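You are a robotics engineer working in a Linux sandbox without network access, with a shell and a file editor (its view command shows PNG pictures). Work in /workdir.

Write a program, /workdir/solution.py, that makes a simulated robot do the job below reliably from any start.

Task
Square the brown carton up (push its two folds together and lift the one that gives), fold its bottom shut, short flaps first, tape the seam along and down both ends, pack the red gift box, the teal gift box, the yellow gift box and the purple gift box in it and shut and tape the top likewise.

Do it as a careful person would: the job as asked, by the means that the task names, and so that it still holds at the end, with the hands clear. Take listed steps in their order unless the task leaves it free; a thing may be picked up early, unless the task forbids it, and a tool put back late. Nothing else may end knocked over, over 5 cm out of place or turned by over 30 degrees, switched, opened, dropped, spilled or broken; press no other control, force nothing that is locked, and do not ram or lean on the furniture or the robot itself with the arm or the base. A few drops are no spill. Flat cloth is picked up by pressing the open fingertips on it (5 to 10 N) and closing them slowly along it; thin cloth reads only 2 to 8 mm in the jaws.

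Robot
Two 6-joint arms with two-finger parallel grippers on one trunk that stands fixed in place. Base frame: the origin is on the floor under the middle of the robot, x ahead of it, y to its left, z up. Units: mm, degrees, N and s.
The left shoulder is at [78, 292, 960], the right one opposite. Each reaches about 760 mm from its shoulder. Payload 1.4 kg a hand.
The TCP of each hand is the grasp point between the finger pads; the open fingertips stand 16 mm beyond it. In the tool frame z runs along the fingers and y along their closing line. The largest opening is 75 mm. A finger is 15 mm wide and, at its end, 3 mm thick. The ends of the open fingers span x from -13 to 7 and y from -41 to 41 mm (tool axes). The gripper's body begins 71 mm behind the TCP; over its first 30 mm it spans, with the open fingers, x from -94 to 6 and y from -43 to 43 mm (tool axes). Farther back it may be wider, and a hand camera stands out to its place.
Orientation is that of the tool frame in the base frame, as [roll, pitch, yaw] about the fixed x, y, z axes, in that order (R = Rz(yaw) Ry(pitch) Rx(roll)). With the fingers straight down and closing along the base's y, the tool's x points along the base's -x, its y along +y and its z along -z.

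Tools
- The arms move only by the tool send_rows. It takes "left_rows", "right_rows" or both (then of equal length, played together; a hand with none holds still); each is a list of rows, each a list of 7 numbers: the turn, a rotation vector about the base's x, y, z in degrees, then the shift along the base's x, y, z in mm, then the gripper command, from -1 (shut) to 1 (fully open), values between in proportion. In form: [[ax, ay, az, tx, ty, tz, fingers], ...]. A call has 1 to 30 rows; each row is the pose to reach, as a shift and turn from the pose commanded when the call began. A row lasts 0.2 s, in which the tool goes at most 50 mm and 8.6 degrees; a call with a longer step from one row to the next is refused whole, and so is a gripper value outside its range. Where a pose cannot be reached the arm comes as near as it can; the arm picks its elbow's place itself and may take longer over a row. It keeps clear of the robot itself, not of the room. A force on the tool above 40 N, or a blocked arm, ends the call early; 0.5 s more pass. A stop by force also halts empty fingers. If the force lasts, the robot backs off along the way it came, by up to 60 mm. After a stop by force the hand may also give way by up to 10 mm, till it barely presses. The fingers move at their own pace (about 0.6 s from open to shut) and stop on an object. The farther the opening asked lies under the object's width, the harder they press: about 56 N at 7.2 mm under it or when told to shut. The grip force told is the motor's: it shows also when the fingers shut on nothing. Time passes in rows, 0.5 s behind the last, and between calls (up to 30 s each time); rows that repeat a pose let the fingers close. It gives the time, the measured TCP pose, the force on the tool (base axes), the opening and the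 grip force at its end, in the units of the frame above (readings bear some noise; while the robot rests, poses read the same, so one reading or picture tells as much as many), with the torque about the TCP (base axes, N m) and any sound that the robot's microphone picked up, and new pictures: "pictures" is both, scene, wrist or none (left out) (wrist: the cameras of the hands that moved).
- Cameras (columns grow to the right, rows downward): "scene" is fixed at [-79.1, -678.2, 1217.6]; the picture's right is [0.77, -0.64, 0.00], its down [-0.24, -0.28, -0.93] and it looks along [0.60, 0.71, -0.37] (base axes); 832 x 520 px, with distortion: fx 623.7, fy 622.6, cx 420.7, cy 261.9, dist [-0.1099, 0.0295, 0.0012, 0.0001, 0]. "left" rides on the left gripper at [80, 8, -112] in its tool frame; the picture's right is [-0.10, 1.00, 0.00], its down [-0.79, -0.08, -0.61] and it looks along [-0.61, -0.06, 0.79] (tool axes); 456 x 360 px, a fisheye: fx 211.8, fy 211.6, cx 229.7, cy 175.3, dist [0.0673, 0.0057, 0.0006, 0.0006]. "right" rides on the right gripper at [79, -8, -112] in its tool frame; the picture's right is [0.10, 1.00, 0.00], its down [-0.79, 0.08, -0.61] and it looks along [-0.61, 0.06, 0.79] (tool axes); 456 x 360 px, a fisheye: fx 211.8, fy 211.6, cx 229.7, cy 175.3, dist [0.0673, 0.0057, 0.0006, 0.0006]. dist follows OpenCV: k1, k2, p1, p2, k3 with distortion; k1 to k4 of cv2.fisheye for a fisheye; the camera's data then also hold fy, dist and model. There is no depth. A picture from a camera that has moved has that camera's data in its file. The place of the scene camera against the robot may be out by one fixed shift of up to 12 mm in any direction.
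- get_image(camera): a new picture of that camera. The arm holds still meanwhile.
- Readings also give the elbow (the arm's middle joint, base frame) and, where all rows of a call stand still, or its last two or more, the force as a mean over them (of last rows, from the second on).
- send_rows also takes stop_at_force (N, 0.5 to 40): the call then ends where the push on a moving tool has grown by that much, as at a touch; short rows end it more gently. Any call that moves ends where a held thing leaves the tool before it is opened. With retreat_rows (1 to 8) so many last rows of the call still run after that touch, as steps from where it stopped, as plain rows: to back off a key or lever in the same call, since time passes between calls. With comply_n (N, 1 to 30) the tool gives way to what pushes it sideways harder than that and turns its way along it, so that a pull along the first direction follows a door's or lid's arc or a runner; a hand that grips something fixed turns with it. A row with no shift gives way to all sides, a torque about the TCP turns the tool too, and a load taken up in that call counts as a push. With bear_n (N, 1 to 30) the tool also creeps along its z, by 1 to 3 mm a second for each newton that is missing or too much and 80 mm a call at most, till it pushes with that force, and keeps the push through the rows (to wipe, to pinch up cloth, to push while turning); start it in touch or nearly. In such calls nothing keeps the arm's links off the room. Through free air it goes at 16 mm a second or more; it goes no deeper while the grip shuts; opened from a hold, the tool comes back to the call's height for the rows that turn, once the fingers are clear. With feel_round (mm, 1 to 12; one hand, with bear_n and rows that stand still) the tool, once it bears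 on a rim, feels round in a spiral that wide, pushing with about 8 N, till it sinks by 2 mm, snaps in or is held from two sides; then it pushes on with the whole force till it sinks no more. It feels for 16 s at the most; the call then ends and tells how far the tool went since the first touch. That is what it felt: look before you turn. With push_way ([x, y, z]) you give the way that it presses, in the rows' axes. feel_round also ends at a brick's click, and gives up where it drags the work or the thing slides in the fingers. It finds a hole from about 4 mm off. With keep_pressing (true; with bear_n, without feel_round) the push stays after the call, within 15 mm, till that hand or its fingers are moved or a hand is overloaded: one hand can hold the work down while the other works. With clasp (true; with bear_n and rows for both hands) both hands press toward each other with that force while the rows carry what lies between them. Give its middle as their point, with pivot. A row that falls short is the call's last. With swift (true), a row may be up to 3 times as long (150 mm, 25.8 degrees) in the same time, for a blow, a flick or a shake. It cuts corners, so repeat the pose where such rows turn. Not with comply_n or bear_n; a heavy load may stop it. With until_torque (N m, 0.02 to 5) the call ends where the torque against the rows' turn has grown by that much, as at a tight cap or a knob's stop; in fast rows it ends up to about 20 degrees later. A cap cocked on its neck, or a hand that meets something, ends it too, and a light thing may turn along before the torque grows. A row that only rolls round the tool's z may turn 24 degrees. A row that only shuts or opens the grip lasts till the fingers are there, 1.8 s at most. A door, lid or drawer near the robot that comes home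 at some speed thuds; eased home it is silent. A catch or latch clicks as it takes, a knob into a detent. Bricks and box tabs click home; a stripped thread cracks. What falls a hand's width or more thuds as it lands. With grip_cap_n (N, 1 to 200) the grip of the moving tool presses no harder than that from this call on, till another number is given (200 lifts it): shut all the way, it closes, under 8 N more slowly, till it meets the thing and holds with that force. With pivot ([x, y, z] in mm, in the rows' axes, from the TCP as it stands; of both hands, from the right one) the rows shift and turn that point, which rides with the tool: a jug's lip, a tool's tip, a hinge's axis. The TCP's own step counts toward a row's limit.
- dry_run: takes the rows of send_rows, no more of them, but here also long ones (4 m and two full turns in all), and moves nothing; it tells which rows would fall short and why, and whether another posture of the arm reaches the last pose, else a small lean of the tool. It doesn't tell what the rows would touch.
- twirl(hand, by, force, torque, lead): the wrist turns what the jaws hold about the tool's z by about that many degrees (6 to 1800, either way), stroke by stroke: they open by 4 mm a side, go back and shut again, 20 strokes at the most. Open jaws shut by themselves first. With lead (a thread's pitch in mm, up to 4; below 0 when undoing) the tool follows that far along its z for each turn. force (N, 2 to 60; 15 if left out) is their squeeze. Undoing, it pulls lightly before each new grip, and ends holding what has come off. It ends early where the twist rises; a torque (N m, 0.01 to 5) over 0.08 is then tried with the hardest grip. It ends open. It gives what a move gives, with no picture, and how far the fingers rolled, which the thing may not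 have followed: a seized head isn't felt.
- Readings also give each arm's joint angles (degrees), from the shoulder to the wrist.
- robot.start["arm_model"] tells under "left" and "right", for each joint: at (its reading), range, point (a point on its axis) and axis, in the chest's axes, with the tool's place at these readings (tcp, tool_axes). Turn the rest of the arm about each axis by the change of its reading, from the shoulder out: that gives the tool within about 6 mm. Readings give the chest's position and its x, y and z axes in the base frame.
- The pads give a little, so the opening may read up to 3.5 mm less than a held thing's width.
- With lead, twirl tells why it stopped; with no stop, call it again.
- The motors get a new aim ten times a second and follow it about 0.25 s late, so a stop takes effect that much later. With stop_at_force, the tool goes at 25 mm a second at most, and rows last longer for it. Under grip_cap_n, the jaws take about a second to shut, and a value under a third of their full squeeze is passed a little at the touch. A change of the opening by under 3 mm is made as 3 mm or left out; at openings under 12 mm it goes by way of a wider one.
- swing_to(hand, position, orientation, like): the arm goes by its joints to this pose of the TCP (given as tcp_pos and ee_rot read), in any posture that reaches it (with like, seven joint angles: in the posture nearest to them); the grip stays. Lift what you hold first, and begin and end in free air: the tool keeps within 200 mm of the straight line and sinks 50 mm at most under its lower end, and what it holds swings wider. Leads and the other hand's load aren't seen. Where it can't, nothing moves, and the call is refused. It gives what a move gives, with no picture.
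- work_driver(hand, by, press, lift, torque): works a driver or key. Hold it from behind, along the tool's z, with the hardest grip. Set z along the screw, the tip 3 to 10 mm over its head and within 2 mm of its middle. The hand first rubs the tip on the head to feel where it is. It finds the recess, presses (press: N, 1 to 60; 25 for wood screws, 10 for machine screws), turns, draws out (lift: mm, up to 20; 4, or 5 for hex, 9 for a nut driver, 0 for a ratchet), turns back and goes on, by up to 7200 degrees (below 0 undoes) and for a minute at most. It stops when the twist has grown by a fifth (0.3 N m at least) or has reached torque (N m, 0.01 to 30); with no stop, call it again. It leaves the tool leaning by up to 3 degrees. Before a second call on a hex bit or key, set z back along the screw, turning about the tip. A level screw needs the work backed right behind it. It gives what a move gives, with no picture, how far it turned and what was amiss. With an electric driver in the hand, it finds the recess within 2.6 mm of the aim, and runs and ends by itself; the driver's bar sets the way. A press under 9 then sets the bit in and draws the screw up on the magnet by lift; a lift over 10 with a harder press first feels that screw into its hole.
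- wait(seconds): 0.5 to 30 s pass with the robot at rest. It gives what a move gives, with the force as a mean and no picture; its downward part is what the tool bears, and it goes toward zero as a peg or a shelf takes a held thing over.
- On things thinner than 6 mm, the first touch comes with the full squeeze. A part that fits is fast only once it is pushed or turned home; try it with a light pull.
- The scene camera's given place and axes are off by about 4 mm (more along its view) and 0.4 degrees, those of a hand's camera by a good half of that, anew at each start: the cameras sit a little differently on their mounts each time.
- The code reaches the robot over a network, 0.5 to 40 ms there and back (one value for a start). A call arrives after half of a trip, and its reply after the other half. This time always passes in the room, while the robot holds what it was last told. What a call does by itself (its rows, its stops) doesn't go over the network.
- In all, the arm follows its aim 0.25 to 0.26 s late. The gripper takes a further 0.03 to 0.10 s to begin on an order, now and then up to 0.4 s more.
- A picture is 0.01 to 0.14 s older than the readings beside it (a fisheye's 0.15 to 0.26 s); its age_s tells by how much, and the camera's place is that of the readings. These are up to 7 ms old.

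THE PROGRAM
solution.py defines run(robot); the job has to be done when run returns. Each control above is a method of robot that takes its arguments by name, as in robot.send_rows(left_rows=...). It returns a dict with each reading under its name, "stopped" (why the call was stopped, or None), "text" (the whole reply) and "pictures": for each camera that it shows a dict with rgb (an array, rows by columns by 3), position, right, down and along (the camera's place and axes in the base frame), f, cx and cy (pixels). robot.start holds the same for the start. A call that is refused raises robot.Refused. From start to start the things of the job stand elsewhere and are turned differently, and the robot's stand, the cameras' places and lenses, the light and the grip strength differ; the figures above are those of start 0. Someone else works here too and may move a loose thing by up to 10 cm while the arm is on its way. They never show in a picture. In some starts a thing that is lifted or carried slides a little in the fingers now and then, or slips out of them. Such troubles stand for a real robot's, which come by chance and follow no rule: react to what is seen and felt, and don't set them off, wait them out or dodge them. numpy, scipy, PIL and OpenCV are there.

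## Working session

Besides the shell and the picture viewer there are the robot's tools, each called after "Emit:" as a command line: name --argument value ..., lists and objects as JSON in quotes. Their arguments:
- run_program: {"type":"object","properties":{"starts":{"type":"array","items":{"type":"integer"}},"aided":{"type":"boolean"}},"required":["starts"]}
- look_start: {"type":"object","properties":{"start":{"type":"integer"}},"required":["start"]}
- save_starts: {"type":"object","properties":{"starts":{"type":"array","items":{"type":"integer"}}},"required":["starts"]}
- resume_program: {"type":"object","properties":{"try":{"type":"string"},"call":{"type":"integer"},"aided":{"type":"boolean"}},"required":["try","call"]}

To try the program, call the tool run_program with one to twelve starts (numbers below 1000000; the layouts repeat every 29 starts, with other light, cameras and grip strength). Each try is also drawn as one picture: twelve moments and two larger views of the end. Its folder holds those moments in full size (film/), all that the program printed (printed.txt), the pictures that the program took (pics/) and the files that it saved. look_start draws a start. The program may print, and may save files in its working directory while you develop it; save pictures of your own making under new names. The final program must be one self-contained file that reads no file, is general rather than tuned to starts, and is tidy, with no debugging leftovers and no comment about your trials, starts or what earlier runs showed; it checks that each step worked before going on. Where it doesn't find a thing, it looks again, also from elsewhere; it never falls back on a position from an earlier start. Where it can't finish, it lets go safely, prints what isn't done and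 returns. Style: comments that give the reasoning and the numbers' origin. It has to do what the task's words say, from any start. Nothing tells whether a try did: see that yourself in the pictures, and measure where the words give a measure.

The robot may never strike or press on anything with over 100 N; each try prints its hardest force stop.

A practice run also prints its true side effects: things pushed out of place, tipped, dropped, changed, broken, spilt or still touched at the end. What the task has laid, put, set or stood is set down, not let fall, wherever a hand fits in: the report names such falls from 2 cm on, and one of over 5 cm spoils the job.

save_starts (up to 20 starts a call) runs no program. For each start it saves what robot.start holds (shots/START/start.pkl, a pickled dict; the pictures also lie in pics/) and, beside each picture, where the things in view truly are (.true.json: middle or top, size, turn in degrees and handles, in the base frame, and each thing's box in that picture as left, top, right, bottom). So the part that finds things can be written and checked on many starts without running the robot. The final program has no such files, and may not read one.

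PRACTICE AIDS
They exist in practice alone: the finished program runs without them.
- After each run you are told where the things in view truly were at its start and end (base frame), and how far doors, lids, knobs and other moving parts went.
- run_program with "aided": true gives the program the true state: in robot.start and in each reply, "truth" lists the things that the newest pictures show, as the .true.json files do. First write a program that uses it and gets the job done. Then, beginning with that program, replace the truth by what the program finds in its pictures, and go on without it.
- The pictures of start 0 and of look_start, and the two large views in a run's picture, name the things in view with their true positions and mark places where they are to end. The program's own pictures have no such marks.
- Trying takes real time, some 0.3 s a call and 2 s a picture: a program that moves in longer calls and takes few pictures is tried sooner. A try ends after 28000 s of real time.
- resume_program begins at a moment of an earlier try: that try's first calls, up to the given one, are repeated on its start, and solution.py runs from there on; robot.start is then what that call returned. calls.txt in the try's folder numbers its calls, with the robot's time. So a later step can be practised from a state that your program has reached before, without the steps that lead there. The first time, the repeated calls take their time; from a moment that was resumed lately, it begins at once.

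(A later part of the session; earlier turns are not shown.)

```bash
cd /workdir; sed -n 1,420p src/f_steps.py
```

```text
# ---------------------------------------------------------------- the job

TRIES = 8

# The right hand while it lifts the fold, in the flat carton's frame: the pad of its outer finger is the ramp.
RAMP_AT = -60  # along the fold: at the wall's near end, away from the gun's roll
RAMP_POINT, RAMP_CLEAR = np.array([0, -37.5, 16]), (250, RAMP_AT - 10, 145)
RAMP_START, RAMP_END = frame((-0.65, 0.2, -1), -Y), frame((-0.68, 0.21, -0.7), np.array([-0.14, -0.98, -0.15]))


def lifting(corner):
    """The ramp's place under the right wall, and the hand's orientation."""
    R = turn(rotvec(RAMP_END @ RAMP_START.T) * np.clip((corner - 15) / 45, 0, 1)) @ RAMP_START
    return np.array([110 + 142 * cosd(corner), RAMP_AT, 142 * sind(corner) - 4 * cosd(corner)]), R


STUCK_SHUT = 4.5  # at a smaller corner angle, no finger fits between the layers
SLIDING = 0.35  # friction of the carton on the table
PIN_AT, AJAR = 18, 34  # the left hand's place along the ledge, and the corner angle of the first lift
FLAT_MIDDLE = np.array([75, 0, 0])
FLAT_RIM = [(u, v, 0) for u in np.linspace(-113, 263, 15) for v in np.linspace(-127, 127, 11) if abs(u - 75) > 180 or abs(v) > 120]

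# Ways to pinch a flap, in its frame (along the hinge, normal, toward the edge).
PINCHES = np.array([frame((sind(a), 0, -cosd(a)), s * X) for a in range(-60, 61, 5) for s in (1, -1)])
PINCH_AT = 57  # from the hinge: the pads lie wholly on the flap

# What the jaws read on a thing, and the force of the grip.
ON_FLAP, ON_HANDLE, ON_GIFT = ((1.5, 15), 25), ((17, 28), 200), ((47, 58), 30)

CREASE = 260  # N mm that bend a short flap's crease
PUSH_AT = 57  # from a short flap's hinge
# Ways to pinch a long flap's left end, and where (along the hinge, and from it).
END_PINCHES, END_AT = np.array([frame((cosd(a), 0, -sind(a)), -Z) for a in range(-15, 41, 5)]), (-102, 63)
FOLDED = 82, 78, 74, 70  # at the first, the lower finger meets the end wall's rim
LOCKING = 36  # from here on, a long flap keeps the short ones down
SPRUNG = 0.6  # the share of its bend that a crease keeps


def gun_grip(side, lean, roll=0):
    """The hand on the gun's handle, in the gun's frame, as near to the roll of tape as it fits. Side 1 has its camera toward the nose."""
    return np.array([-188 if side > 0 else -226, 33, -6.0]), about(0, roll) @ frame((sind(lean), 0, -cosd(lean)), side * X)


WORKING_GRIP = gun_grip(1, 12)
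ON_WALL, ON_TOP = 113.5 + ROLLER, 5.8 + ROLLER  # the roller's middle when it touches the carton


def on_gun(gun, grip):
    origin, axes = gun_frame(gun)
    return Way(origin + axes @ grip[0], axes @ grip[1], point=ZERO)


# The gifts go into the left end, so that the right flap can be bent in past square beside them.
# (u, n, and the way in which the gift is tilted: the fingers thicken upward and must miss the flaps)
SLOTS = [(-76, 40, (0, -14)), (-4, 40, (0, -14)), (-75, -38, (14, 0)), (-1, -38, (0, 0))]
GIFT_GRIP = GIFT[2] - 10  # the TCP over the gift's foot
GIFT_BALLS = np.array([(0, 0, z, 38) for z in (30, 46)], float)
OVER_GIFTS = 95
LEANS, ASLANT = range(-24, 49, 6), (-54, -48, -42, 42, 48, 54)  # about the closing line, toward the camera


def slot_path(box, slot):
    """Poses of a gift from over the rim down to the floor.

    It enters nearer to the middle, and tilted toward the robot: so high, the hand can't point down."""
    u, n, tilt = slot
    tilt, entry = box.axes @ [*tilt, 0], -18 * box.N
    edge, up = tilt / max(norm(tilt), 1) * GIFT[0] / 2, Z * GIFT[2] / 2
    centre = box.point(u, n, -2 * HALF_HEIGHT[SHORT] + BOARD / 2) + edge + turn(np.cross(Z, tilt)) @ (up - edge)
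    inward = box.axes @ [12 * (u < -50), -12 * np.sign(n), 0]
    turns = [turn(np.cross(Z, between(tilt, entry, f))) for f in (1, 0.55, 0.2, 0, 0)]
    return [(centre + height * Z + share * inward - T @ up, T @ box.axes) for T, height, share in zip(turns, (205, 140, 95, 55, 0), (1, 1, 0.3, 0, 0))]


def on_gift(pose, grip, opening=None):
    foot, axes = pose
    return Way(foot + axes[:, 2] * GIFT_GRIP, axes @ grip, opening, point=ZERO)


def gift_grips(arm, poses, blocks, opening=75, leans=LEANS):
    """Ranking of the grips, in the gift's frame, that can follow its poses."""
    stops = [Stop(foot + axes[:, 2] * GIFT_GRIP, axes, blocks) for foot, axes in poses]
    return merged({lean: arm.rank(stops, lambda G: np.full(len(G), abs(lean) / 12), among=yawed(np.arange(4) * 90) @ DOWN @ about(1, -lean),
                              point=ZERO, opening=opening) for lean in leans})


def flap_frame(box, sign, u, fold, out=PINCH_AT):
    hinge, outward, _ = box.flap(LONG, sign, fold)
    return hinge + box.U * u + outward * out, np.array([box.U, np.cross(outward, box.U), outward]).T


class Job:
    def __init__(self, robot):
        self.arms = Arms(robot)
        self.eyes = Eyes(robot, self.arms)
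        self.box = None  # the carton as last seen, or as a step should have left it
        self.maybe = []  # what else may have become of it in that step
        self.berth = None  # where it is to stand
        self.moves = 0  # how often it has been moved back there
        self.strips = 0  # seams taped
        self.tied = False  # whether the tape joins the gun to the carton
        self.filled = {}  # {gift: slot}
        self.carried = {}  # {hand: (name, the place it came from, grip)}
        self.home = None  # where the gun lay before it was touched

    # -------- what comes next

    def to_do(self):
        """The steps that the pictures and the touch don't yet show as done, in their order: [(what, how)]."""
        box, taped = self.box, self.strips > 0
        braced = taped or min(box.flaps[:2]) > 75  # it can't be sheared any more
        near, far = (fold > 35 for fold in box.flaps[2:])  # then the two fingertips that hold them for the tape reach round both edges
        astray = box.upright and self.strips < 2 and self.moves < 3 and apart(box.centre, box.yaw, self.berth.centre, self.berth.yaw) > 30
        gun = self.eyes.places.get("gun")
        steps = [("open the flat carton", self.open_up, taped or box.upright or box.corner > 45),
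                 ("stand it on its end", self.stand_up, taped or box.upright),
                 ("square it up", self.pull_square, braced or box.corner > 84 and not astray),
                 ("move it back to its place", self.move_back, not astray),
                 ("fold the bottom's short flaps", self.fold_bottom_short, braced),
                 ("fold the bottom's far flap", partial(self.fold_long, 1), taped or far),
                 ("fold the bottom's near flap", partial(self.fold_long, -1), taped or near),
                 ("tape the bottom", self.tape, taped),
                 ("tip the carton over", self.tip_over, box.sealed),
                 ("stand it on its bottom", self.stand_up, box.sealed and box.upright),
                 *[(f"pack the {name} gift box", partial(self.pack, name), name in self.filled) for name in GIFTS],
                 ("fold the top's short flaps", self.fold_top, box.sealed and (far or min(box.flaps[:2]) > 75)),
                 ("fold the top's far flap", partial(self.fold_long, 1), box.sealed and far),
                 ("fold the top's near flap", partial(self.fold_long, -1), box.sealed and near),
                 ("tape the top", self.tape, self.strips > 1),
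                 ("put the tape gun back", self.return_gun, not self.home or gun and apart(*gun[:2], *self.home[:2]) < 25)]
        return [(what, how) for what, how, done in steps if not done]

    def attempt(self, step):
        self.maybe = []
        try:
            step()
        except Trouble as trouble:
            print("Trouble:", trouble)
            note('TROUBLE', trouble); self.eyes.peek('scene', 'right', 'left')  # DEV
            self.let_go()
        self.look()

    def let_go(self):
        """After trouble: stop pushing, back off, and put back what the hands still carry."""
        for last in False, False, True:
            try:
                return self.come_away()
            except Trouble as trouble:
                print("Trouble:", trouble)
                note('TROUBLE', trouble)  # DEV
                if last:
                    raise

    def come_away(self):
        arms = self.arms
        for h in [h for h in self.carried if arms.lost(h)]:
            name, place, _ = self.carried.pop(h)
            below = arms.pose(h)[0] + arms.pose(h)[1] @ arms.held[h].centre
            self.eyes.places[name] = self.eyes.ground(place._replace(foot=below))
            self.eyes.missing.add(name)
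            arms.held[h] = NOTHING
        arms.relax()
        arms.go({h: Way(*arms.pose(h), point=ZERO) for h in SIDE})
        gripping = [h for h in SIDE if h not in self.carried and arms.opening[h] == 0 and arms.width(h) > 1.5]
        if gripping:
            arms.go({h: arms.way[h]._replace(opening=min(arms.width(h) + 28, 75)) for h in gripping}, dwell=3)
        for h in SIDE:
            arms.back_off(h, self.around() + self.box.blocks(), 20 if self.box.upright else 55)
        if self.tied and self.carried:
            self.tied = False  # it is tried only once
            self.travel(left=ASIDE["left"])
            over = [self.gun(u, ON_TOP + 30, tilt) for u, tilt in ((self.box.local(arms.pose("right")[0])[0], 10), (-60, 40))]
            arms.go({"right": over + [self.gun(-ON_WALL - 10, a, self.far_lean()) for a in (ON_TOP + 10, -50)]})
            self.cut()
        self.tied = False
        arms.rise([box.hull(FLAP + 8) for box in (self.box, *self.maybe)])  # the flaps may stand anyhow
        for h, (name, place, grip) in list(self.carried.items()):
            self.put_gun() if name == "gun" else self.set_down(h, place, grip)

    def give_up(self):
        """Leaves the gun where it lay and the hands clear, as far as that can be done."""
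        for step in self.let_go, self.return_gun, partial(self.travel, **PARK):
            try:
                step()
            except (Trouble, self.arms.robot.Refused) as trouble:
                print("Trouble:", trouble)

    # -------- getting about

    def around(self):
        return ROOM + self.eyes.blocks()

    def travel(self, pace=42, **goals):
        self.arms.travel(goals, self.around() + (self.box.blocks() if self.box.upright else [self.box.hull()]), pace)

    def approach(self, pace=42, **goals):
        """Travel to the carton, and make sure from there that it is where the hands expect it."""
        self.travel(pace, **goals)
        self.eyes.sight(list(goals), self.box)

    def look(self):
        """With both hands out of the way, see where the carton has got to."""
        self.travel(**PARK)
        self.box = self.eyes.look([self.box, *self.maybe])

    def spot(self, length, width, yaw, wish, room=12, overhang=15):
        """The free place nearest to `wish` for a footprint of this size."""
        x, y = np.meshgrid(np.arange(330, 640, 5.0), np.arange(-330, 20, 5.0))
        centres = np.c_[x.ravel(), y.ravel(), np.full(x.size, TABLE + 4)]
        k = np.linspace(-0.5, 0.5, 9)
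        rim = np.array([(a * length, b * width, 0) for a in k for b in k if max(abs(a), abs(b)) == 0.5]) @ yawed(yaw).T
        points = centres[:, None] + rim
        free = floor_room(points, self.eyes.blocks())
        cost = norm(centres[:, :2] - wish) + 5 * shortfall(free, room) + 2 * shortfall(points[..., 0].min(1), self.eyes.edge - overhang)
        note('spot', centres[cost.argmin()], free[cost.argmin()])  # DEV
        return centres[cost.argmin(), :2]

    def work_spot(self, sealed):
        """(x, y, yaw) at which both arms reach round the standing carton, with room for the gun at its left end.

        Sealed, it stands lower: farther out, the gun and the left wrist then clear the robot's plate."""
        x, yaw = (490, -54) if sealed else (450, -50)
        U = yawed(yaw)[:2, 0]
        return *(self.spot(227 + 24, 157, yaw, np.array([x, -145]) - 12 * U, overhang=55) + 12 * U), yaw

    # -------- squaring

    def lie_cost(self, x, y, yaw):
        """How badly a place suits for squaring, for arrays of places of the flat carton: 0 is good."""
        axes, origin = yawed(yaw), np.stack([x, y, np.full_like(x, TABLE + BOARD)], -1)
        spots = lambda points: origin[:, None] + np.array(points, float) @ np.swapaxes(axes, 1, 2)
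        arm = self.arms["right"]
        reach = lambda p, R: arm.inverse(spots([p])[:, 0] - axes @ R @ RAMP_POINT, axes @ R)
        cost = shortfall(reach(*lifting(50))[1], 14) + shortfall(reach(RAMP_CLEAR, RAMP_START)[1], 6)
        cost += shortfall(clearance(arm.body(reach((268, RAMP_AT, 0), RAMP_START)[0], 75)[:, TIPS:], self.around()[1:]), 14)
        cost += shortfall(spots([(0, -125, 0)])[:, 0, 0], 348)  # nearer, the left hand is cramped by the robot's plate
        cost += 3 * shortfall(floor_room(spots(FLAT_RIM + [(280, RAMP_AT + v, 0) for v in (-15, 15)]), self.eyes.blocks()), 8)
        cost += shortfall(clearance(dots(spots([(-110, v, 70) for v in range(-120, 121, 20)])), self.eyes.blocks()), 45) / 8
        return cost + shortfall(spots([(u, -127, 0) for u in (0, 260)])[..., 0].min(1), self.eyes.edge + 5) / 4

    def shift_flat(self):
        """Slide the flat carton to where both hands can work on it; returns False if it lies well enough."""
        arms, flat = self.arms, self.box
        grid = np.meshgrid(np.arange(440, 561, 10.0), np.arange(-210, -29, 5.0), np.arange(-108, -73, 4.0))
        places = np.vstack([flat.pose()[:3], np.stack(grid, -1).reshape(-1, 3)])
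        bad = self.lie_cost(*places.T)
        k = np.argmin(bad + norm((places - places[0]) * [1, 1, 2]) / 8)
        note('lie', bad[0], bad[k], places[k])  # DEV
        if bad[0] < bad[k] + (40 if flat.corner < STUCK_SHUT else 400) or flat.corner > 20:  # pressing on it shuts it again
            return False

        def on_it(points, f, bow):
            """Where these points of the carton are on its way, which bows out to miss the boards."""
            first, last = (np.array([x, y, TABLE + BOARD]) + yawed(yaw) @ FLAT_MIDDLE for x, y, yaw in places[[0, k]])
            return between(first, last, f) + 4 * f * (1 - f) * bow + (points - FLAT_MIDDLE) @ yawed(between(*places[[0, k], 2], f)).T

        bow = min((np.array([x, y, 0]) for x in (-30, 0, 30) for y in range(-60, 61, 15)), key=lambda bow: norm(bow) / 5
                  + shortfall(floor_room(np.array([on_it(FLAT_RIM, f, bow) for f in (0.2, 0.4, 0.6, 0.8)]), self.eyes.blocks()), 6).sum())

        # Two fingertips press on it, far enough apart to turn it: their pads hold better than the table does.
        tip = lambda h, f: on_it(FLAT_MIDDLE + [SIDE[h] * 145, -70, 2 * BOARD], f, bow)
        chosen, _ = choose_both(**{h: arms[h].rank([Stop(tip(h, f) + z * Z, blocks=self.around()) for f in (0, 0.5, 1) for z in (0, 40)],
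                                                   lambda G: angle(G[..., 2], -Z) ** 2 / 10) for h in SIDE})

        def ways(f, up=0, press=0, drag=0.0):
            return {h: Way(tip(h, f) + up * Z, chosen[h], 0, press * (drag * unit(tip(h, f + 0.01) - tip(h, f)) - Z)) for h in SIDE}

        self.approach(**ways(0, 45))
        self.maybe = [Carton.lying(*places[k], FLAT)]
        arms.settle(ways(0, 14))
        arms.go(together([ways(0, press=2), ways(0, press=6)]), pace=6)
        arms.go(together([ways(f, press=6, drag=SLIDING) for f in np.linspace(0, 1, 7)]), pace=8, learn=0.8, free=dict.fromkeys(SIDE, Z), slack=35)
        arms.go(ways(1, press=6, drag=SLIDING), pace=8)
        arms.relax()
        arms.go(together([{h: w._replace(at=arms.at(h)) for h, w in ways(1).items()}, ways(1, 50)]), pace=12)
        self.box = self.maybe[0]
        return True

    def open_up(self):
        """Push the right fold toward the left one and lift it, while the left hand keeps the lower layer down.

        The lower layer shows only as a ledge of 4 mm. Only a steep finger holds on that, and a steep
        hand is in the rising flaps' way: so the first time the carton is opened only a little, and
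        the second time the gap that it has kept lets a slanting finger in."""
        for _ in range(3):
            if not self.shift_flat():
                break
            self.look()
        arms, flat, ajar = self.arms, self.box, self.box.corner > STUCK_SHUT
        U, V = flat.U, -flat.A
        axes, origin = np.array([U, V, Z]).T, flat.wall(LONG, -1)[0] + Z * BOARD / 2
        at = lambda u, v, z: origin + axes @ [u, v, z]
        opened = lambda corner: Carton.lying(*(origin + 4 * V)[:2], flat.yaw, corner)
        swept = lambda c: np.array([(*at(-110 + r * cosd(c), v, r * sind(c)), 4) for r in range(30, 151, 20) for v in range(-120, 121, 30)])
        most = max([c for c in range(90, 121, 2) if clearance(swept(c), self.eyes.blocks()) > 12] + [90]) + 3
        lean, inmost, above, strict, out = (45, -116, 6, 0.06, (-150, 150)) if ajar else (24, -124, 4, 1, (-142, 50))

        def ramp(u, z, force=ZERO):
            return Way(at(u, RAMP_AT, z), axes @ RAMP_START, 75, force, RAMP_POINT)

        def lift(corner, force=1.5):
            p, R = lifting(corner)
            deeper = ajar * (6 + corner / 15) * (U * cosd(corner) + Z * sind(corner))  # at the fold, the tip would slip between the flaps
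            return Way(at(*p) - deeper, axes @ R, 75, force * (Z * cosd(corner) - U * sind(corner)), RAMP_POINT)

        def unlike(G):
            slant = np.degrees(np.arctan2(G[..., 2] @ V, -G[..., 2, 2]))
            return strict * ((slant - lean) ** 2 / 4 + 150 * (G[..., 1] @ U) ** 2) + 8 * (G[..., 2] @ U) ** 2

        for widest in range(most, 92, -8) if ajar else [AJAR]:  # as wide as the two hands leave each other room for
            sweep = Block(at(40, 0, 0), axes, (540, 254, 300 * sind(min(widest, 90)) + 7))
            passing = arms.along("right", [lift(c, 0) for c in np.linspace(widest / 2, widest, 4)])
            stops = [Stop(at(PIN_AT, v, z), blocks=self.around(), near=[sweep]) for v, z in ((inmost, 0), (-148, 0), (-142, 50), out)]
            R, room = arms["left"].choose(stops, unlike, want=6, other=passing)
            if room > -2:
                break
        note('widest', widest)  # DEV
        if room < -7:
            raise Trouble("the left hand finds no room to hold the lower layer")

        def pin(v, z, force=0):
            return Way(at(PIN_AT, v, z), R, 0, force * (0.2 * V - Z))

        self.approach(left=pin(-142, 50), right=ramp(272, 60))
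        self.maybe = [opened(corner) for corner in (FLAT, 7, 20, 45, 65)]
        arms.settle({"left": pin(-142, 30), "right": ramp(272, 40)})
        if not ajar:  # the upper layer's top tells the fingertip's true height
            top = (110 + PIN_AT) * sind(FLAT) + BOARD
            arms.go({"left": pin(-110, top + 12), "right": ramp(272, 8)}, pace=10, learn=0.8)
            arms.go({"left": pin(-110, top, 3)}, pace=5, dwell=2)
            arms.nudge["left"] = arms.nudge["left"] + Z * (at(0, 0, top) - arms.at("left"))[2]
            note('touch', arms.nudge["left"])  # DEV
            arms.go({"left": [pin(-112, top + 10), pin(-148, top + 8)]}, pace=10)
        arms.go({"left": pin(-148, 5), "right": ramp(272, 8)}, pace=10, learn=0.8)

        # Friction holds the hand off by millimetres, by the way it comes: so it takes a run-up until that ends at the right height.
        for _ in range(4):
            arms.go({"left": [pin(-148, above), pin(-135, above)], "right": [ramp(272, 0, -2 * Z)] * 2}, pace=5, learn=0.8, free={"right": Z})
            if abs(arms.at("left")[2] - origin[2] - above) < 1.5:
                break
        arms.go({"left": pin(inmost, above)}, pace=4)  # against the upper flap's edge, which pushes the carton a little
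        arms.go({"left": [pin(inmost + 3, 0, force) for force in (1, 4, 9)]}, pace=4)
        height = arms.at("left")[2] - origin[2]
        note('ledge', height)  # DEV
        if not ajar and not -2 < height < 5:  # the table is 3.5 mm lower, the upper layer 8 mm higher
            raise Trouble("the left fingertip has missed the lower layer")

        arms.go({"right": ramp(246, 0, -1.5 * Z - 2 * U) if ajar else ramp(252, 0, -1.5 * Z - 4 * U)}, pace=4)
        arms.go({"right": [lift(c) for c in np.linspace(0, AJAR, 4)]}, pace=8, learn=0.8, slack=30)
        if ajar:
            arms.go({"right": [lift(c) for c in np.linspace(AJAR, widest, 10)]}, pace=12)
            arms.wait(9)  # a crease keeps more of its bend when it is held
            self.eyes.peek()  # DEV
            arms.go({"right": [lift(c, 0) for c in np.linspace(widest, widest / 2, 7)]})
            self.eyes.peek('scene', 'right')  # DEV
            away = [lift(widest / 2, 0), ramp(0, 0)._replace(at=at(*RAMP_CLEAR))]
        else:
            arms.go({"right": lift(AJAR)}, dwell=25)
            self.eyes.peek()  # DEV
            arms.go({"right": [lift(c, 0) for c in np.linspace(AJAR, 3, 4)]}, pace=12)
            away = [ramp(274, 10), ramp(274, 60)]
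        arms.relax()
        arms.go({"left": [pin(inmost, 2), pin(-146, 8), pin(*out)], "right": away[:1] + away})
        self.eyes.peek('scene', 'left')  # DEV
        self.box = opened(0.58 * widest if ajar else 12)

    def stand_up(self):
        """Pinch the upper flap of the lying carton and turn it onto its far end, at the work place.

        The hand cannot lie level so near the robot: it comes down at the pitch `first`, and turns
        less than the carton does. The flap's crease takes up the difference."""
        arms, box = self.arms, self.box
        goal = self.berth = Carton.standing(*self.work_spot(box.sealed), box.corner, box.sealed)
        depth, half = goal.centre[2] - TABLE, box.centre[2] - TABLE
        steepest, free = 76, 66  # from `free` on, the carton stands on its far edge and drops onto its end

        def held(t, u, first):
            f = min(t / free, 1)
            U, ahead, _ = yawed(between(box.yaw, goal.yaw, ease(f))).T
            edge = between(box.centre - box.A * depth - Z * half, goal.centre - goal.N * half - Z * depth, ease(f))
            lift = 10 * np.sqrt(abs(np.sin(np.pi * f))) - 3 * (t > free)
            centre = edge + turn(-U * t) @ (Z * half - ahead * depth) + Z * lift
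            return flap_frame(box.but(centre=centre, U=U, A=turn(-U * t) @ -ahead), 1, u, t - between(first, steepest, f))

        def around_edge(u, first):
            """Where the open jaws have the flap, which is still level, between them."""
            p, F = held(0, u, first)
            return flap_frame(box, 1, u, 0)[0] + (FLAP - PINCH_AT) * (box.A - F[:, 2]) + 17 * np.tan(np.radians(first)) * unit(Z - F[:, 2] * F[2, 2])

        options = []
        for u, first in ((u, first) for u in (-50, -25, 0, 25) for first in (18, 26, 35)):
            frames = [held(t, u, first) for t in (0, 20, 40, 60, 75, 90)]
            stops = [Stop(p, F @ frames[0][1].T, self.around()) for p, F in frames]
            stops += [Stop(around_edge(u, first) + d * frames[0][1][:, 2], np.eye(3), self.around() + box.blocks((1, LONG, 1))) for d in (0, 50)]
            stops += [stops[5]._replace(at=stops[5].at + z * Z, blocks=goal.blocks((1, LONG, 1))) for z in (0, 50)]
            best = arms["right"].rank(stops, lambda G: (G[..., 2] @ box.U) ** 2 * 6, among=frames[0][1] @ PINCHES, point=ZERO, opening=46)
            balance = u + 75 * cosd(box.corner)  # how far the pinch is from above the carton's middle
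            options.append((best.cost[0] + abs(balance) / 15 + first / 8, best.room[0], u, first, frames[0][1].T @ best.R[0]))
        cost, room, u, first, grip = min(options, key=lambda o: o[0])
        note('stand', cost, room, u, first, grip.round(2).tolist())  # DEV
        if room < -3:
            raise Trouble("no way to turn the carton up")

        def way(t):
            p, F = held(t, u, first)
            return Way(p, F @ grip, point=ZERO)

        inside = way(0)._replace(at=around_edge(u, first), opening=46)
        before = inside._replace(at=inside.at - 50 * inside.R[:, 2])
        self.approach(right=before._replace(at=before.at + 15 * Z))
        arms.settle({"right": before})
        arms.go({"right": inside}, pace=10, learn=0.5)
        self.eyes.peek()  # DEV
        self.maybe = [box, goal]
        arms.grip({"right": way(0)}, *ON_FLAP)
        self.eyes.peek()  # DEV
        for start, end in ((0, 30), (30, free), (free, 90)):
            arms.go({"right": [way(t) for t in np.linspace(start, end, 6)[1:]]}, pace=14)
            self.eyes.peek()  # DEV
        done = way(90)._replace(at=between(way(90).at, flap_frame(goal, 1, u, 0)[0], 0.6), opening=44)
```

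```bash
cd /workdir; sed -n 420,720p src/f_steps.py
```

```text
        done = way(90)._replace(at=between(way(90).at, flap_frame(goal, 1, u, 0)[0], 0.6), opening=44)
        arms.go({"right": done}, dwell=3)
        arms.relax()
        arms.go({"right": done._replace(at=done.at + 55 * Z)})
        self.box = goal

    def pull_square(self):
        """Pinch both long flaps and pull the corners past square, since the creases spring back."""
        arms, box = self.arms, self.box
        goal = self.berth.but(corner=90)
        widest = 135 if box.corner < 85 else 100  # 135 is as far as the creases go; square already, it is only moved
        state = lambda f, corner: box.but(centre=between(box.centre, goal.centre, f), U=yawed(between(box.yaw, goal.yaw, f))[:, 0], corner=corner)

        def ranking(h, u):
            sign, stops = -SIDE[h], []
            for b, up, opening in ((box, 0, 36), (box, 48, 36), (state(1, widest), 0, 4), (goal, 0, 30), (goal, 45, 30)):
                p, F = flap_frame(b, sign, u, 0)
                stops.append(Stop(p + up * Z, b.axes @ box.axes.T, self.around() + b.blocks((1, LONG, sign)), [b.panel(LONG, sign, 0)], opening))
            return arms[h].rank(stops, lambda G: (G[..., 2] @ box.U) ** 2 * 4 + (70 - abs(u)) / 15, flap_frame(box, sign, u, 0)[1] @ PINCHES, ZERO, want=10)

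        chosen, along = choose_both(**{h: merged({s * u: ranking(h, s * u) for u in (40, 55, 70)}) for h, s in SIDE.items()})

        def ways(b, up=0, opening=None, pull=0):
            frames = {h: flap_frame(b, -SIDE[h], along[h], 0) for h in SIDE}
            line = unit(frames["right"][0] - frames["left"][0])
            return {h: Way(p + up * Z, b.axes @ box.axes.T @ chosen[h], opening, SIDE[h] * pull * line, ZERO) for h, (p, _) in frames.items()}

        self.approach(**ways(box, 48, 40))
        arms.settle(ways(box, 44))
        arms.go(ways(box), pace=10, learn=0.5)
        self.maybe = [box, goal]
        arms.grip(ways(box), *ON_FLAP)
        self.eyes.peek()  # DEV
        corners = np.linspace(box.corner, widest, 9)
        arms.go(together([ways(state(min(k / 4, 1), c), pull=min(k, 3)) for k, c in enumerate(corners)]), pace=12)
        self.eyes.peek()  # DEV
        arms.go(ways(state(1, widest), pull=6))
        arms.wait(10)
        self.eyes.peek()  # DEV
        arms.go(together([ways(state(1, c)) for c in np.linspace(widest, 90, 5)]), pace=15, learn=0.7)
        arms.go(ways(goal))
        self.eyes.peek()  # DEV
        arms.go(ways(goal, opening=30), dwell=3)
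        arms.relax()
        arms.go(ways(goal, 48))
        self.box = goal

    # -------- folding

    def fold_short(self, folds):
        """Push both short flaps in with the fingertips, to {hand: angle}.

        Pushed from both ends at once, the light carton stays where it is. Without a bottom it would
        fold flat between two points, so the left hand is open and holds its wall's direction."""
        arms, box = self.arms, self.box
        opening = {"left": 0 if box.sealed else 66, "right": 0}
        among = {"left": ORIENTATIONS if box.sealed else np.array([frame(box.U * cosd(p) - Z * sind(p), -Z) for p in range(36, 70, 2)]), "right": ORIENTATIONS}
        variants = {"left": [(0, 0)], "right": [(n, tilt) for n in (-12, 0) for tilt in (0, 14, 28)]}  # (n, the hand's first tilt)

        def place(h, variant, share, out):
            """The left hand steepens as its flap dips; the right one, which starts at the end of its reach, rights itself."""
            n, tilt = variants[h][int(variant)]
            hinge, outward, normal = box.flap(SHORT, SIDE[h], share * folds[h])
            T = turn(box.N * max(share * folds[h] - 100, 0) / 2 if h == "left" else box.U * tilt * (1 - share))
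            return hinge + PUSH_AT * outward + out * normal + n * box.N, T, normal

        def ranking(h, variant):
            s, stops = SIDE[h], []
            for share, out in ((0, 36), (0.3, 4), (0.55, 30), (0.7, 4), (1.02, 4)):
                stops.append(Stop(*place(h, variant, share, out)[:2], self.around() + box.blocks((1, SHORT, -1), (1, SHORT, 1)), [box.panel(SHORT, s, share * folds[h])]))
            slant = -Z - s * box.U * (1.1 if h == "left" else 0.3)
            return arms[h].rank(stops, lambda G: angle(G[..., 2], slant) ** 2 / 200 + np.abs(variants[h][variant]).sum() / 8,
                                among[h], opening=opening[h], keep=500, want=14)

        chosen, variant = choose_both(**{h: merged({k: ranking(h, k) for k in range(len(variants[h]))}) for h in SIDE})

        def ways(share, out=4, effort=dict.fromkeys(SIDE, 0)):
            places = {h: place(h, variant[h], share, out) for h in SIDE}
            return {h: Way(p, T @ chosen[h], opening[h], -normal * effort[h] * min(share * 8, 1)) for h, (p, T, normal) in places.items()}

        def reached(h):
            hinge, outward, normal = box.flap(SHORT, SIDE[h], 70)
            return (74 + heading((arms.at(h) - hinge) @ np.array([outward, -normal]).T)) / folds[h]

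        # The aim is never far ahead of the flaps: else the tips would slide down to the hinges.
        self.approach(**ways(0, 36))
        self.maybe = [box.but(flaps=(left, right, 0, 0)) for left in (0, 50) for right in (0, 50)]
        arms.go(ways(0, 24), learn=0.8)
        aim, done, effort = 0, 0, dict.fromkeys(SIDE, CREASE / PUSH_AT)
        while done < 0.975:
            last, aim = aim, min(max(done + 0.18, aim), 1)
            arms.go(together([ways(f, effort=effort) for f in np.linspace(last, aim, 3)]), pace=11, learn=0.6,
                    free={h: place(h, variant[h], aim, 0)[2] for h in SIDE}, slack=22)
            effort = {h: effort[h] + np.clip(0.1 * folds[h] * (aim - reached(h)), -1, 1.5) for h in SIDE}
            done = min(map(reached, SIDE))
            note('short', aim, [reached(h) * folds[h] for h in SIDE], list(effort.values()))  # DEV
            self.eyes.peek()  # DEV
            if max(effort.values()) > 13:
                raise Trouble("a short flap is stuck")
        arms.wait(9)  # a crease keeps more of its bend when it is held
        arms.relax()
        arms.go(together([ways(share, out) for share, out in ((0.8, 4), (0.6, 10), (0.45, 36))]))
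        self.box = box.but(flaps=(*[SPRUNG * folds[h] + 2 for h in SIDE], 0, 0))

    def pinching_end(self, sign):
        """Chooses the left hand's pinch on a long flap's end; returns a function for its ways, and how far it can fold."""
        box, first = self.box, self.box.flaps[SIDES.index((LONG, sign))]
        plate = Block(PLATE.centre, PLATE.axes, 2 * PLATE.half - 30)  # dry_run lets the wrist come nearer to it than to the other arm
        beside = [b for b in self.around() if b is not PLATE] + [plate, box.panel(LONG, -sign, box.flaps[SIDES.index((LONG, -sign))])]
        others = beside + box.blocks((1, LONG, sign))
        place = lambda fold, out: flap_frame(box, sign, END_AT[0] - out, fold, END_AT[1] + 0.45 * out)  # aslant: the camera hangs low over the plate

        def ranking(most):
            moments = (first, 55, 40), (first, 0, 40), (25, 0, 4), (SPRUNG * most, 0, 26), (SPRUNG * most, 45, 26), (most - 12, 0, 4), (most, 0, 4)
            stops = [Stop(*place(fold, out), beside if fold > 55 else others, others, opening) for fold, out, opening in moments]
            return self.arms["left"].rank(stops, lambda G: (G[..., 2, 2] + 0.3) ** 2 * 20 + (FOLDED[0] - most) / 2, END_PINCHES, ZERO, want=12)

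        best = merged({most: ranking(most) for most in FOLDED})
        note('end', sign, best.cost[0], best.room[0], best.variant[0], np.degrees(np.arcsin(-best.R[0][2, 2])))  # DEV
        if best.room[0] < -3:
            raise Trouble("the left hand finds no room at the flap's end")

        def way(fold=first, out=0, opening=None, press=0):
            p, F = place(fold, out)
            return Way(p, F @ best.R[0], opening, -press * Z, ZERO)

        return way, best.variant[0]

    def roll_in(self, sign, way, most, midway=None):
        """Pinch a long flap's left end and roll it in; midway() is called when it keeps the short flaps down.

        A push on the flap would slide the light carton: so the hand bends the crease by turning,
        and presses only down, which keeps the carton from tipping."""
        arms, box, k = self.arms, self.box, SIDES.index((LONG, sign))
        folded = lambda fold: box.but(flaps=(90, 90, *box.flaps[2:k], fold, *box.flaps[k + 1:]))
        arms.settle({"left": way(out=40)})
        arms.go({"left": way()}, pace=10, learn=0.6)
        self.maybe += [box, folded(25)]
        arms.grip({"left": way()}, ON_FLAP[0], 200)
        for folds in (box.flaps[k], 20, LOCKING), np.linspace(LOCKING, most, 5):
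            arms.go({"left": [way(max(fold, box.flaps[k]), press=5) for fold in folds]}, pace=8)
            self.eyes.peek()  # DEV
            if norm(arms.at("left") - arms.way["left"].at) > 20:
                raise Trouble("a long flap is stuck")
            midway = midway and midway()
        arms.wait(9)
        arms.go({"left": [way(fold) for fold in np.linspace(most, SPRUNG * most, 4)]}, pace=10)
        arms.go({"left": way(SPRUNG * most, opening=26)}, dwell=3)
        arms.go({"left": way(SPRUNG * most, out=45)})
        self.box = folded(SPRUNG * most)

    def fold_long(self, sign):
        way, most = self.pinching_end(sign)
        self.travel(right=ASIDE["right"])
        self.approach(left=way(out=55, opening=40))
        self.roll_in(sign, way, most)

    def fold_bottom_short(self):
        """Bent in by 145 degrees, the short flaps spring back to level."""
        self.fold_short({"left": 145, "right": 145})

    def fold_top(self):
        """The gifts stop the left flap just past level, so the right hand holds it down until the far flap is over it."""
        if self.box.flaps[0] < 45 or self.box.flaps[1] < 75:
            self.fold_short({"left": 97, "right": 145})
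        arms, box, (pinch, most) = self.arms, self.box, self.pinching_end(1)
        passing = arms.along("left", [pinch(0, opening=40), pinch(LOCKING, opening=4)])
        others, swept = self.around() + box.blocks((1, SHORT, -1)), [box.panel(LONG, 1, LOCKING * f) for f in (0.4, 0.7, 1)]

        def place(n, fold, out):
            hinge, outward, normal = box.flap(SHORT, -1, fold)
            return hinge + PUSH_AT * outward + out * normal + n * box.N, normal

        def ranking(n):
            stops = [Stop(place(n, fold, out)[0], blocks=others + swept * (fold > 90), near=[box.panel(SHORT, -1, fold)]) for fold, out in ((55, 30), (55, 4), (99, 4), (99, 45))]
            return arms["right"].rank(stops, lambda G: angle(G[..., 2], -Z) ** 2 / 200, other=passing, want=18)

        best = merged({n: ranking(n) for n in (-24, -12, 0)})
        note('hold', best.cost[0], best.room[0], best.variant[0], (box.axes.T @ best.R[0]).T[[0, 2]].round(2).tolist())  # DEV

        def hold(fold, out=2, effort=0):
            p, normal = place(best.variant[0], fold, out)
            return Way(p, best.R[0], 0, -effort * normal)

        def let_off():
            arms.relax("right")
            arms.go({"right": [hold(90), hold(90, 90)]})
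            arms.travel({"right": ASIDE["right"]}, self.around() + [box.hull(FLAP)])

        self.maybe += [box]
        self.approach(right=hold(box.flaps[0], 30), left=pinch(out=55, opening=40))
        arms.go({"right": hold(box.flaps[0], 18)}, learn=0.8)
        arms.go({"right": [hold(between(box.flaps[0], 94, f), effort=5 * f) for f in (0, 0.3, 0.6, 1)]}, pace=8, learn=0.6, free={"right": Z})
        self.eyes.peek()  # DEV
        if box.local(arms.at("right"))[2] > 12:
            raise Trouble("a short flap is stuck")
        self.roll_in(1, pinch, most, let_off)

    # -------- taping

    def grip_gun(self, grip):
        """Returns the gun's place."""
        arms, way = self.arms, on_gun(self.eyes.places["gun"], grip)
        self.travel(right=way._replace(at=way.at + 75 * Z, opening=52), left=ASIDE["left"])
        way = on_gun(self.eyes.close_look("right", "gun", self.box), grip)
        arms.settle({"right": way._replace(at=way.at + 45 * Z)})
        place = self.eyes.close_look("right", "gun", self.box)
        way, self.home = on_gun(place, grip), self.home or place
        arms.settle({"right": way}, pace=12)
        arms.grip({"right": way}, *ON_HANDLE)
        return place

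    def leave_gun(self, place, grip):
        arms, way = self.arms, on_gun(place, grip)
        arms.held["right"], self.eyes.places["gun"] = NOTHING, place
        self.carried.pop("right", None)
        arms.go({"right": way._replace(at=way.at - 3 * Z)}, pace=4)
        arms.go({"right": way._replace(opening=52)}, dwell=3)
        arms.relax()
        arms.go({"right": way._replace(at=way.at + 70 * Z)})

    def slide_gun(self, goal):
        """Slide and turn the lying gun on its board. A grip that rolls it is a last resort, at the end of the arm's reach."""
        path = lambda start: [Place(between(start.foot, goal.foot, f), between(start.yaw, goal.yaw, f)) for f in np.linspace(0, 1, 7)]
        margin = lambda grip: min(self.gun_margin(place, gun_grip(*grip)) for place in path(self.eyes.places["gun"]))
        grip = gun_grip(*min(product((-1, 1), range(0, 33, 8), (0, -7, 7, -14, 14)), key=lambda g: shortfall(margin(g), 12) + 8 * abs(g[2])))
        note('slide', grip[0], grip[1][:, 2], min(self.gun_margin(place, grip) for place in path(self.eyes.places["gun"])))  # DEV
        self.arms.go({"right": [on_gun(place, grip)._replace(force=2.5 * Z) for place in path(self.grip_gun(grip))]}, pace=9)
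        self.leave_gun(goal, grip)

    def return_gun(self):
        if self.home and "gun" in self.eyes.places:
            self.slide_gun(self.home)

    def gun_margin(self, place, grip=WORKING_GRIP):
        """How far from its limits the arm is, on the gun and over it."""
        way = on_gun(place, grip)
        return min(self.arms.solve("right", way._replace(at=way.at + z * Z))[1] for z in (0, 75))

    def gun_station(self):
        """Where the gun must lie for the working grip, which the last joint can't turn to as the gun is found."""
        gun = self.home or self.eyes.places["gun"]
        options = [(back, Place(gun.foot - back * yawed(gun.yaw)[:, 0], yaw)) for back in range(0, 141, 20) for yaw in range(10, 81, 3)]
        return min(options, key=lambda o: shortfall(self.gun_margin(o[1]), 9) + o[0] / 20 + o[1].yaw / 10)[1]

    def take_gun(self):
        arms, (p, R) = self.arms, WORKING_GRIP
        if self.gun_margin(self.eyes.places["gun"]) < 3:
            self.slide_gun(self.gun_station())
            self.look()
        place = self.grip_gun(WORKING_GRIP)
        arms.held["right"] = Held(arms.width("right"), np.c_[(GUN_BALLS[:, :3] - p) @ R, GUN_BALLS[:, 3]], (GUN_CENTRE - p) @ R, GUN_WEIGHT)
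        self.carried["right"] = "gun", self.eyes.places.pop("gun"), WORKING_GRIP
        way = on_gun(place, WORKING_GRIP)
        arms.go({"right": [way._replace(at=way.at + z * Z) for z in (15, 75)]}, pace=10)

    def put_gun(self):
        arms, (_, place, grip) = self.arms, self.carried["right"]
        way = on_gun(place, grip)
        self.travel(pace=26, right=way._replace(at=way.at + 75 * Z))
        arms.go({"right": way._replace(at=way.at + 25 * Z)}, learn=0.8)
        arms.go({"right": way._replace(at=way.at + 8 * Z)}, pace=8, learn=0.8)
        arms.go({"right": way}, pace=4)
        self.leave_gun(place, grip)

    def gun(self, u, a, tilt, force=ZERO):
        """The gun with its roller on the seam's line, its handle leaning by `tilt` to the left."""
        U, (grip_at, grip) = self.box.U, WORKING_GRIP
        axes = np.array([U * sind(tilt) - Z * cosd(tilt), Z * sind(tilt) + U * cosd(tilt), -self.box.N]).T
        return Way(self.box.point(u, 0, a), axes @ grip, None, force, -grip_at @ grip)

    def far_lean(self):
        """The gun's tilt on the left wall: under 45 degrees the blade cuts, and too far over the hand meets the robot's plate."""
        room = lambda tilt: clearance(self.arms.body("right", self.arms.solve("right", self.gun(-ON_WALL - 5, -52, tilt))[0]), ROOM)
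        return max([tilt for tilt in range(52, 63, 2) if room(tilt) > 0] + [52])

    def line_up(self):
        """The gun may have turned in the fingers, and beside the seam it lays no tape."""
        arms, (grip_at, grip) = self.arms, WORKING_GRIP
        p, R = arms.pose("right")
        axes = R @ grip.T
        offset = self.eyes.band_offset(p - axes @ grip_at, axes, self.box)
        if abs(offset) > 12:
            raise Trouble("the gun has slid in the fingers")
        arms.nudge["right"] = arms.nudge["right"] + 0.8 * offset * axes[:, 2]

    def follow(self, sign):
        """The roller on an end wall shows how far the carton has slid."""
        slid = self.box.local(self.arms.at("right"))[0] - sign * ON_WALL
        note('slid', slid)  # DEV
        self.box = self.box.but(centre=self.box.centre + self.box.U * slid)

    def tape_on(self):
        """Roll the gun up the right wall and along the seam; returns the sounds from the seam."""
        arms, U, gun = self.arms, self.box.U, self.gun

        # The left hand's two fingertips hold the two long flaps down, and the carton against the
        # roller. The steeper the hand, the harder it can press and the better its pads grip.
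        def hold(a, opening, force=ZERO, pitch=None):
            return Way(self.box.point(-50, 0, a), frame(U * cosd(pitch or steepest) - Z * sind(pitch or steepest), -U), opening, force)
```

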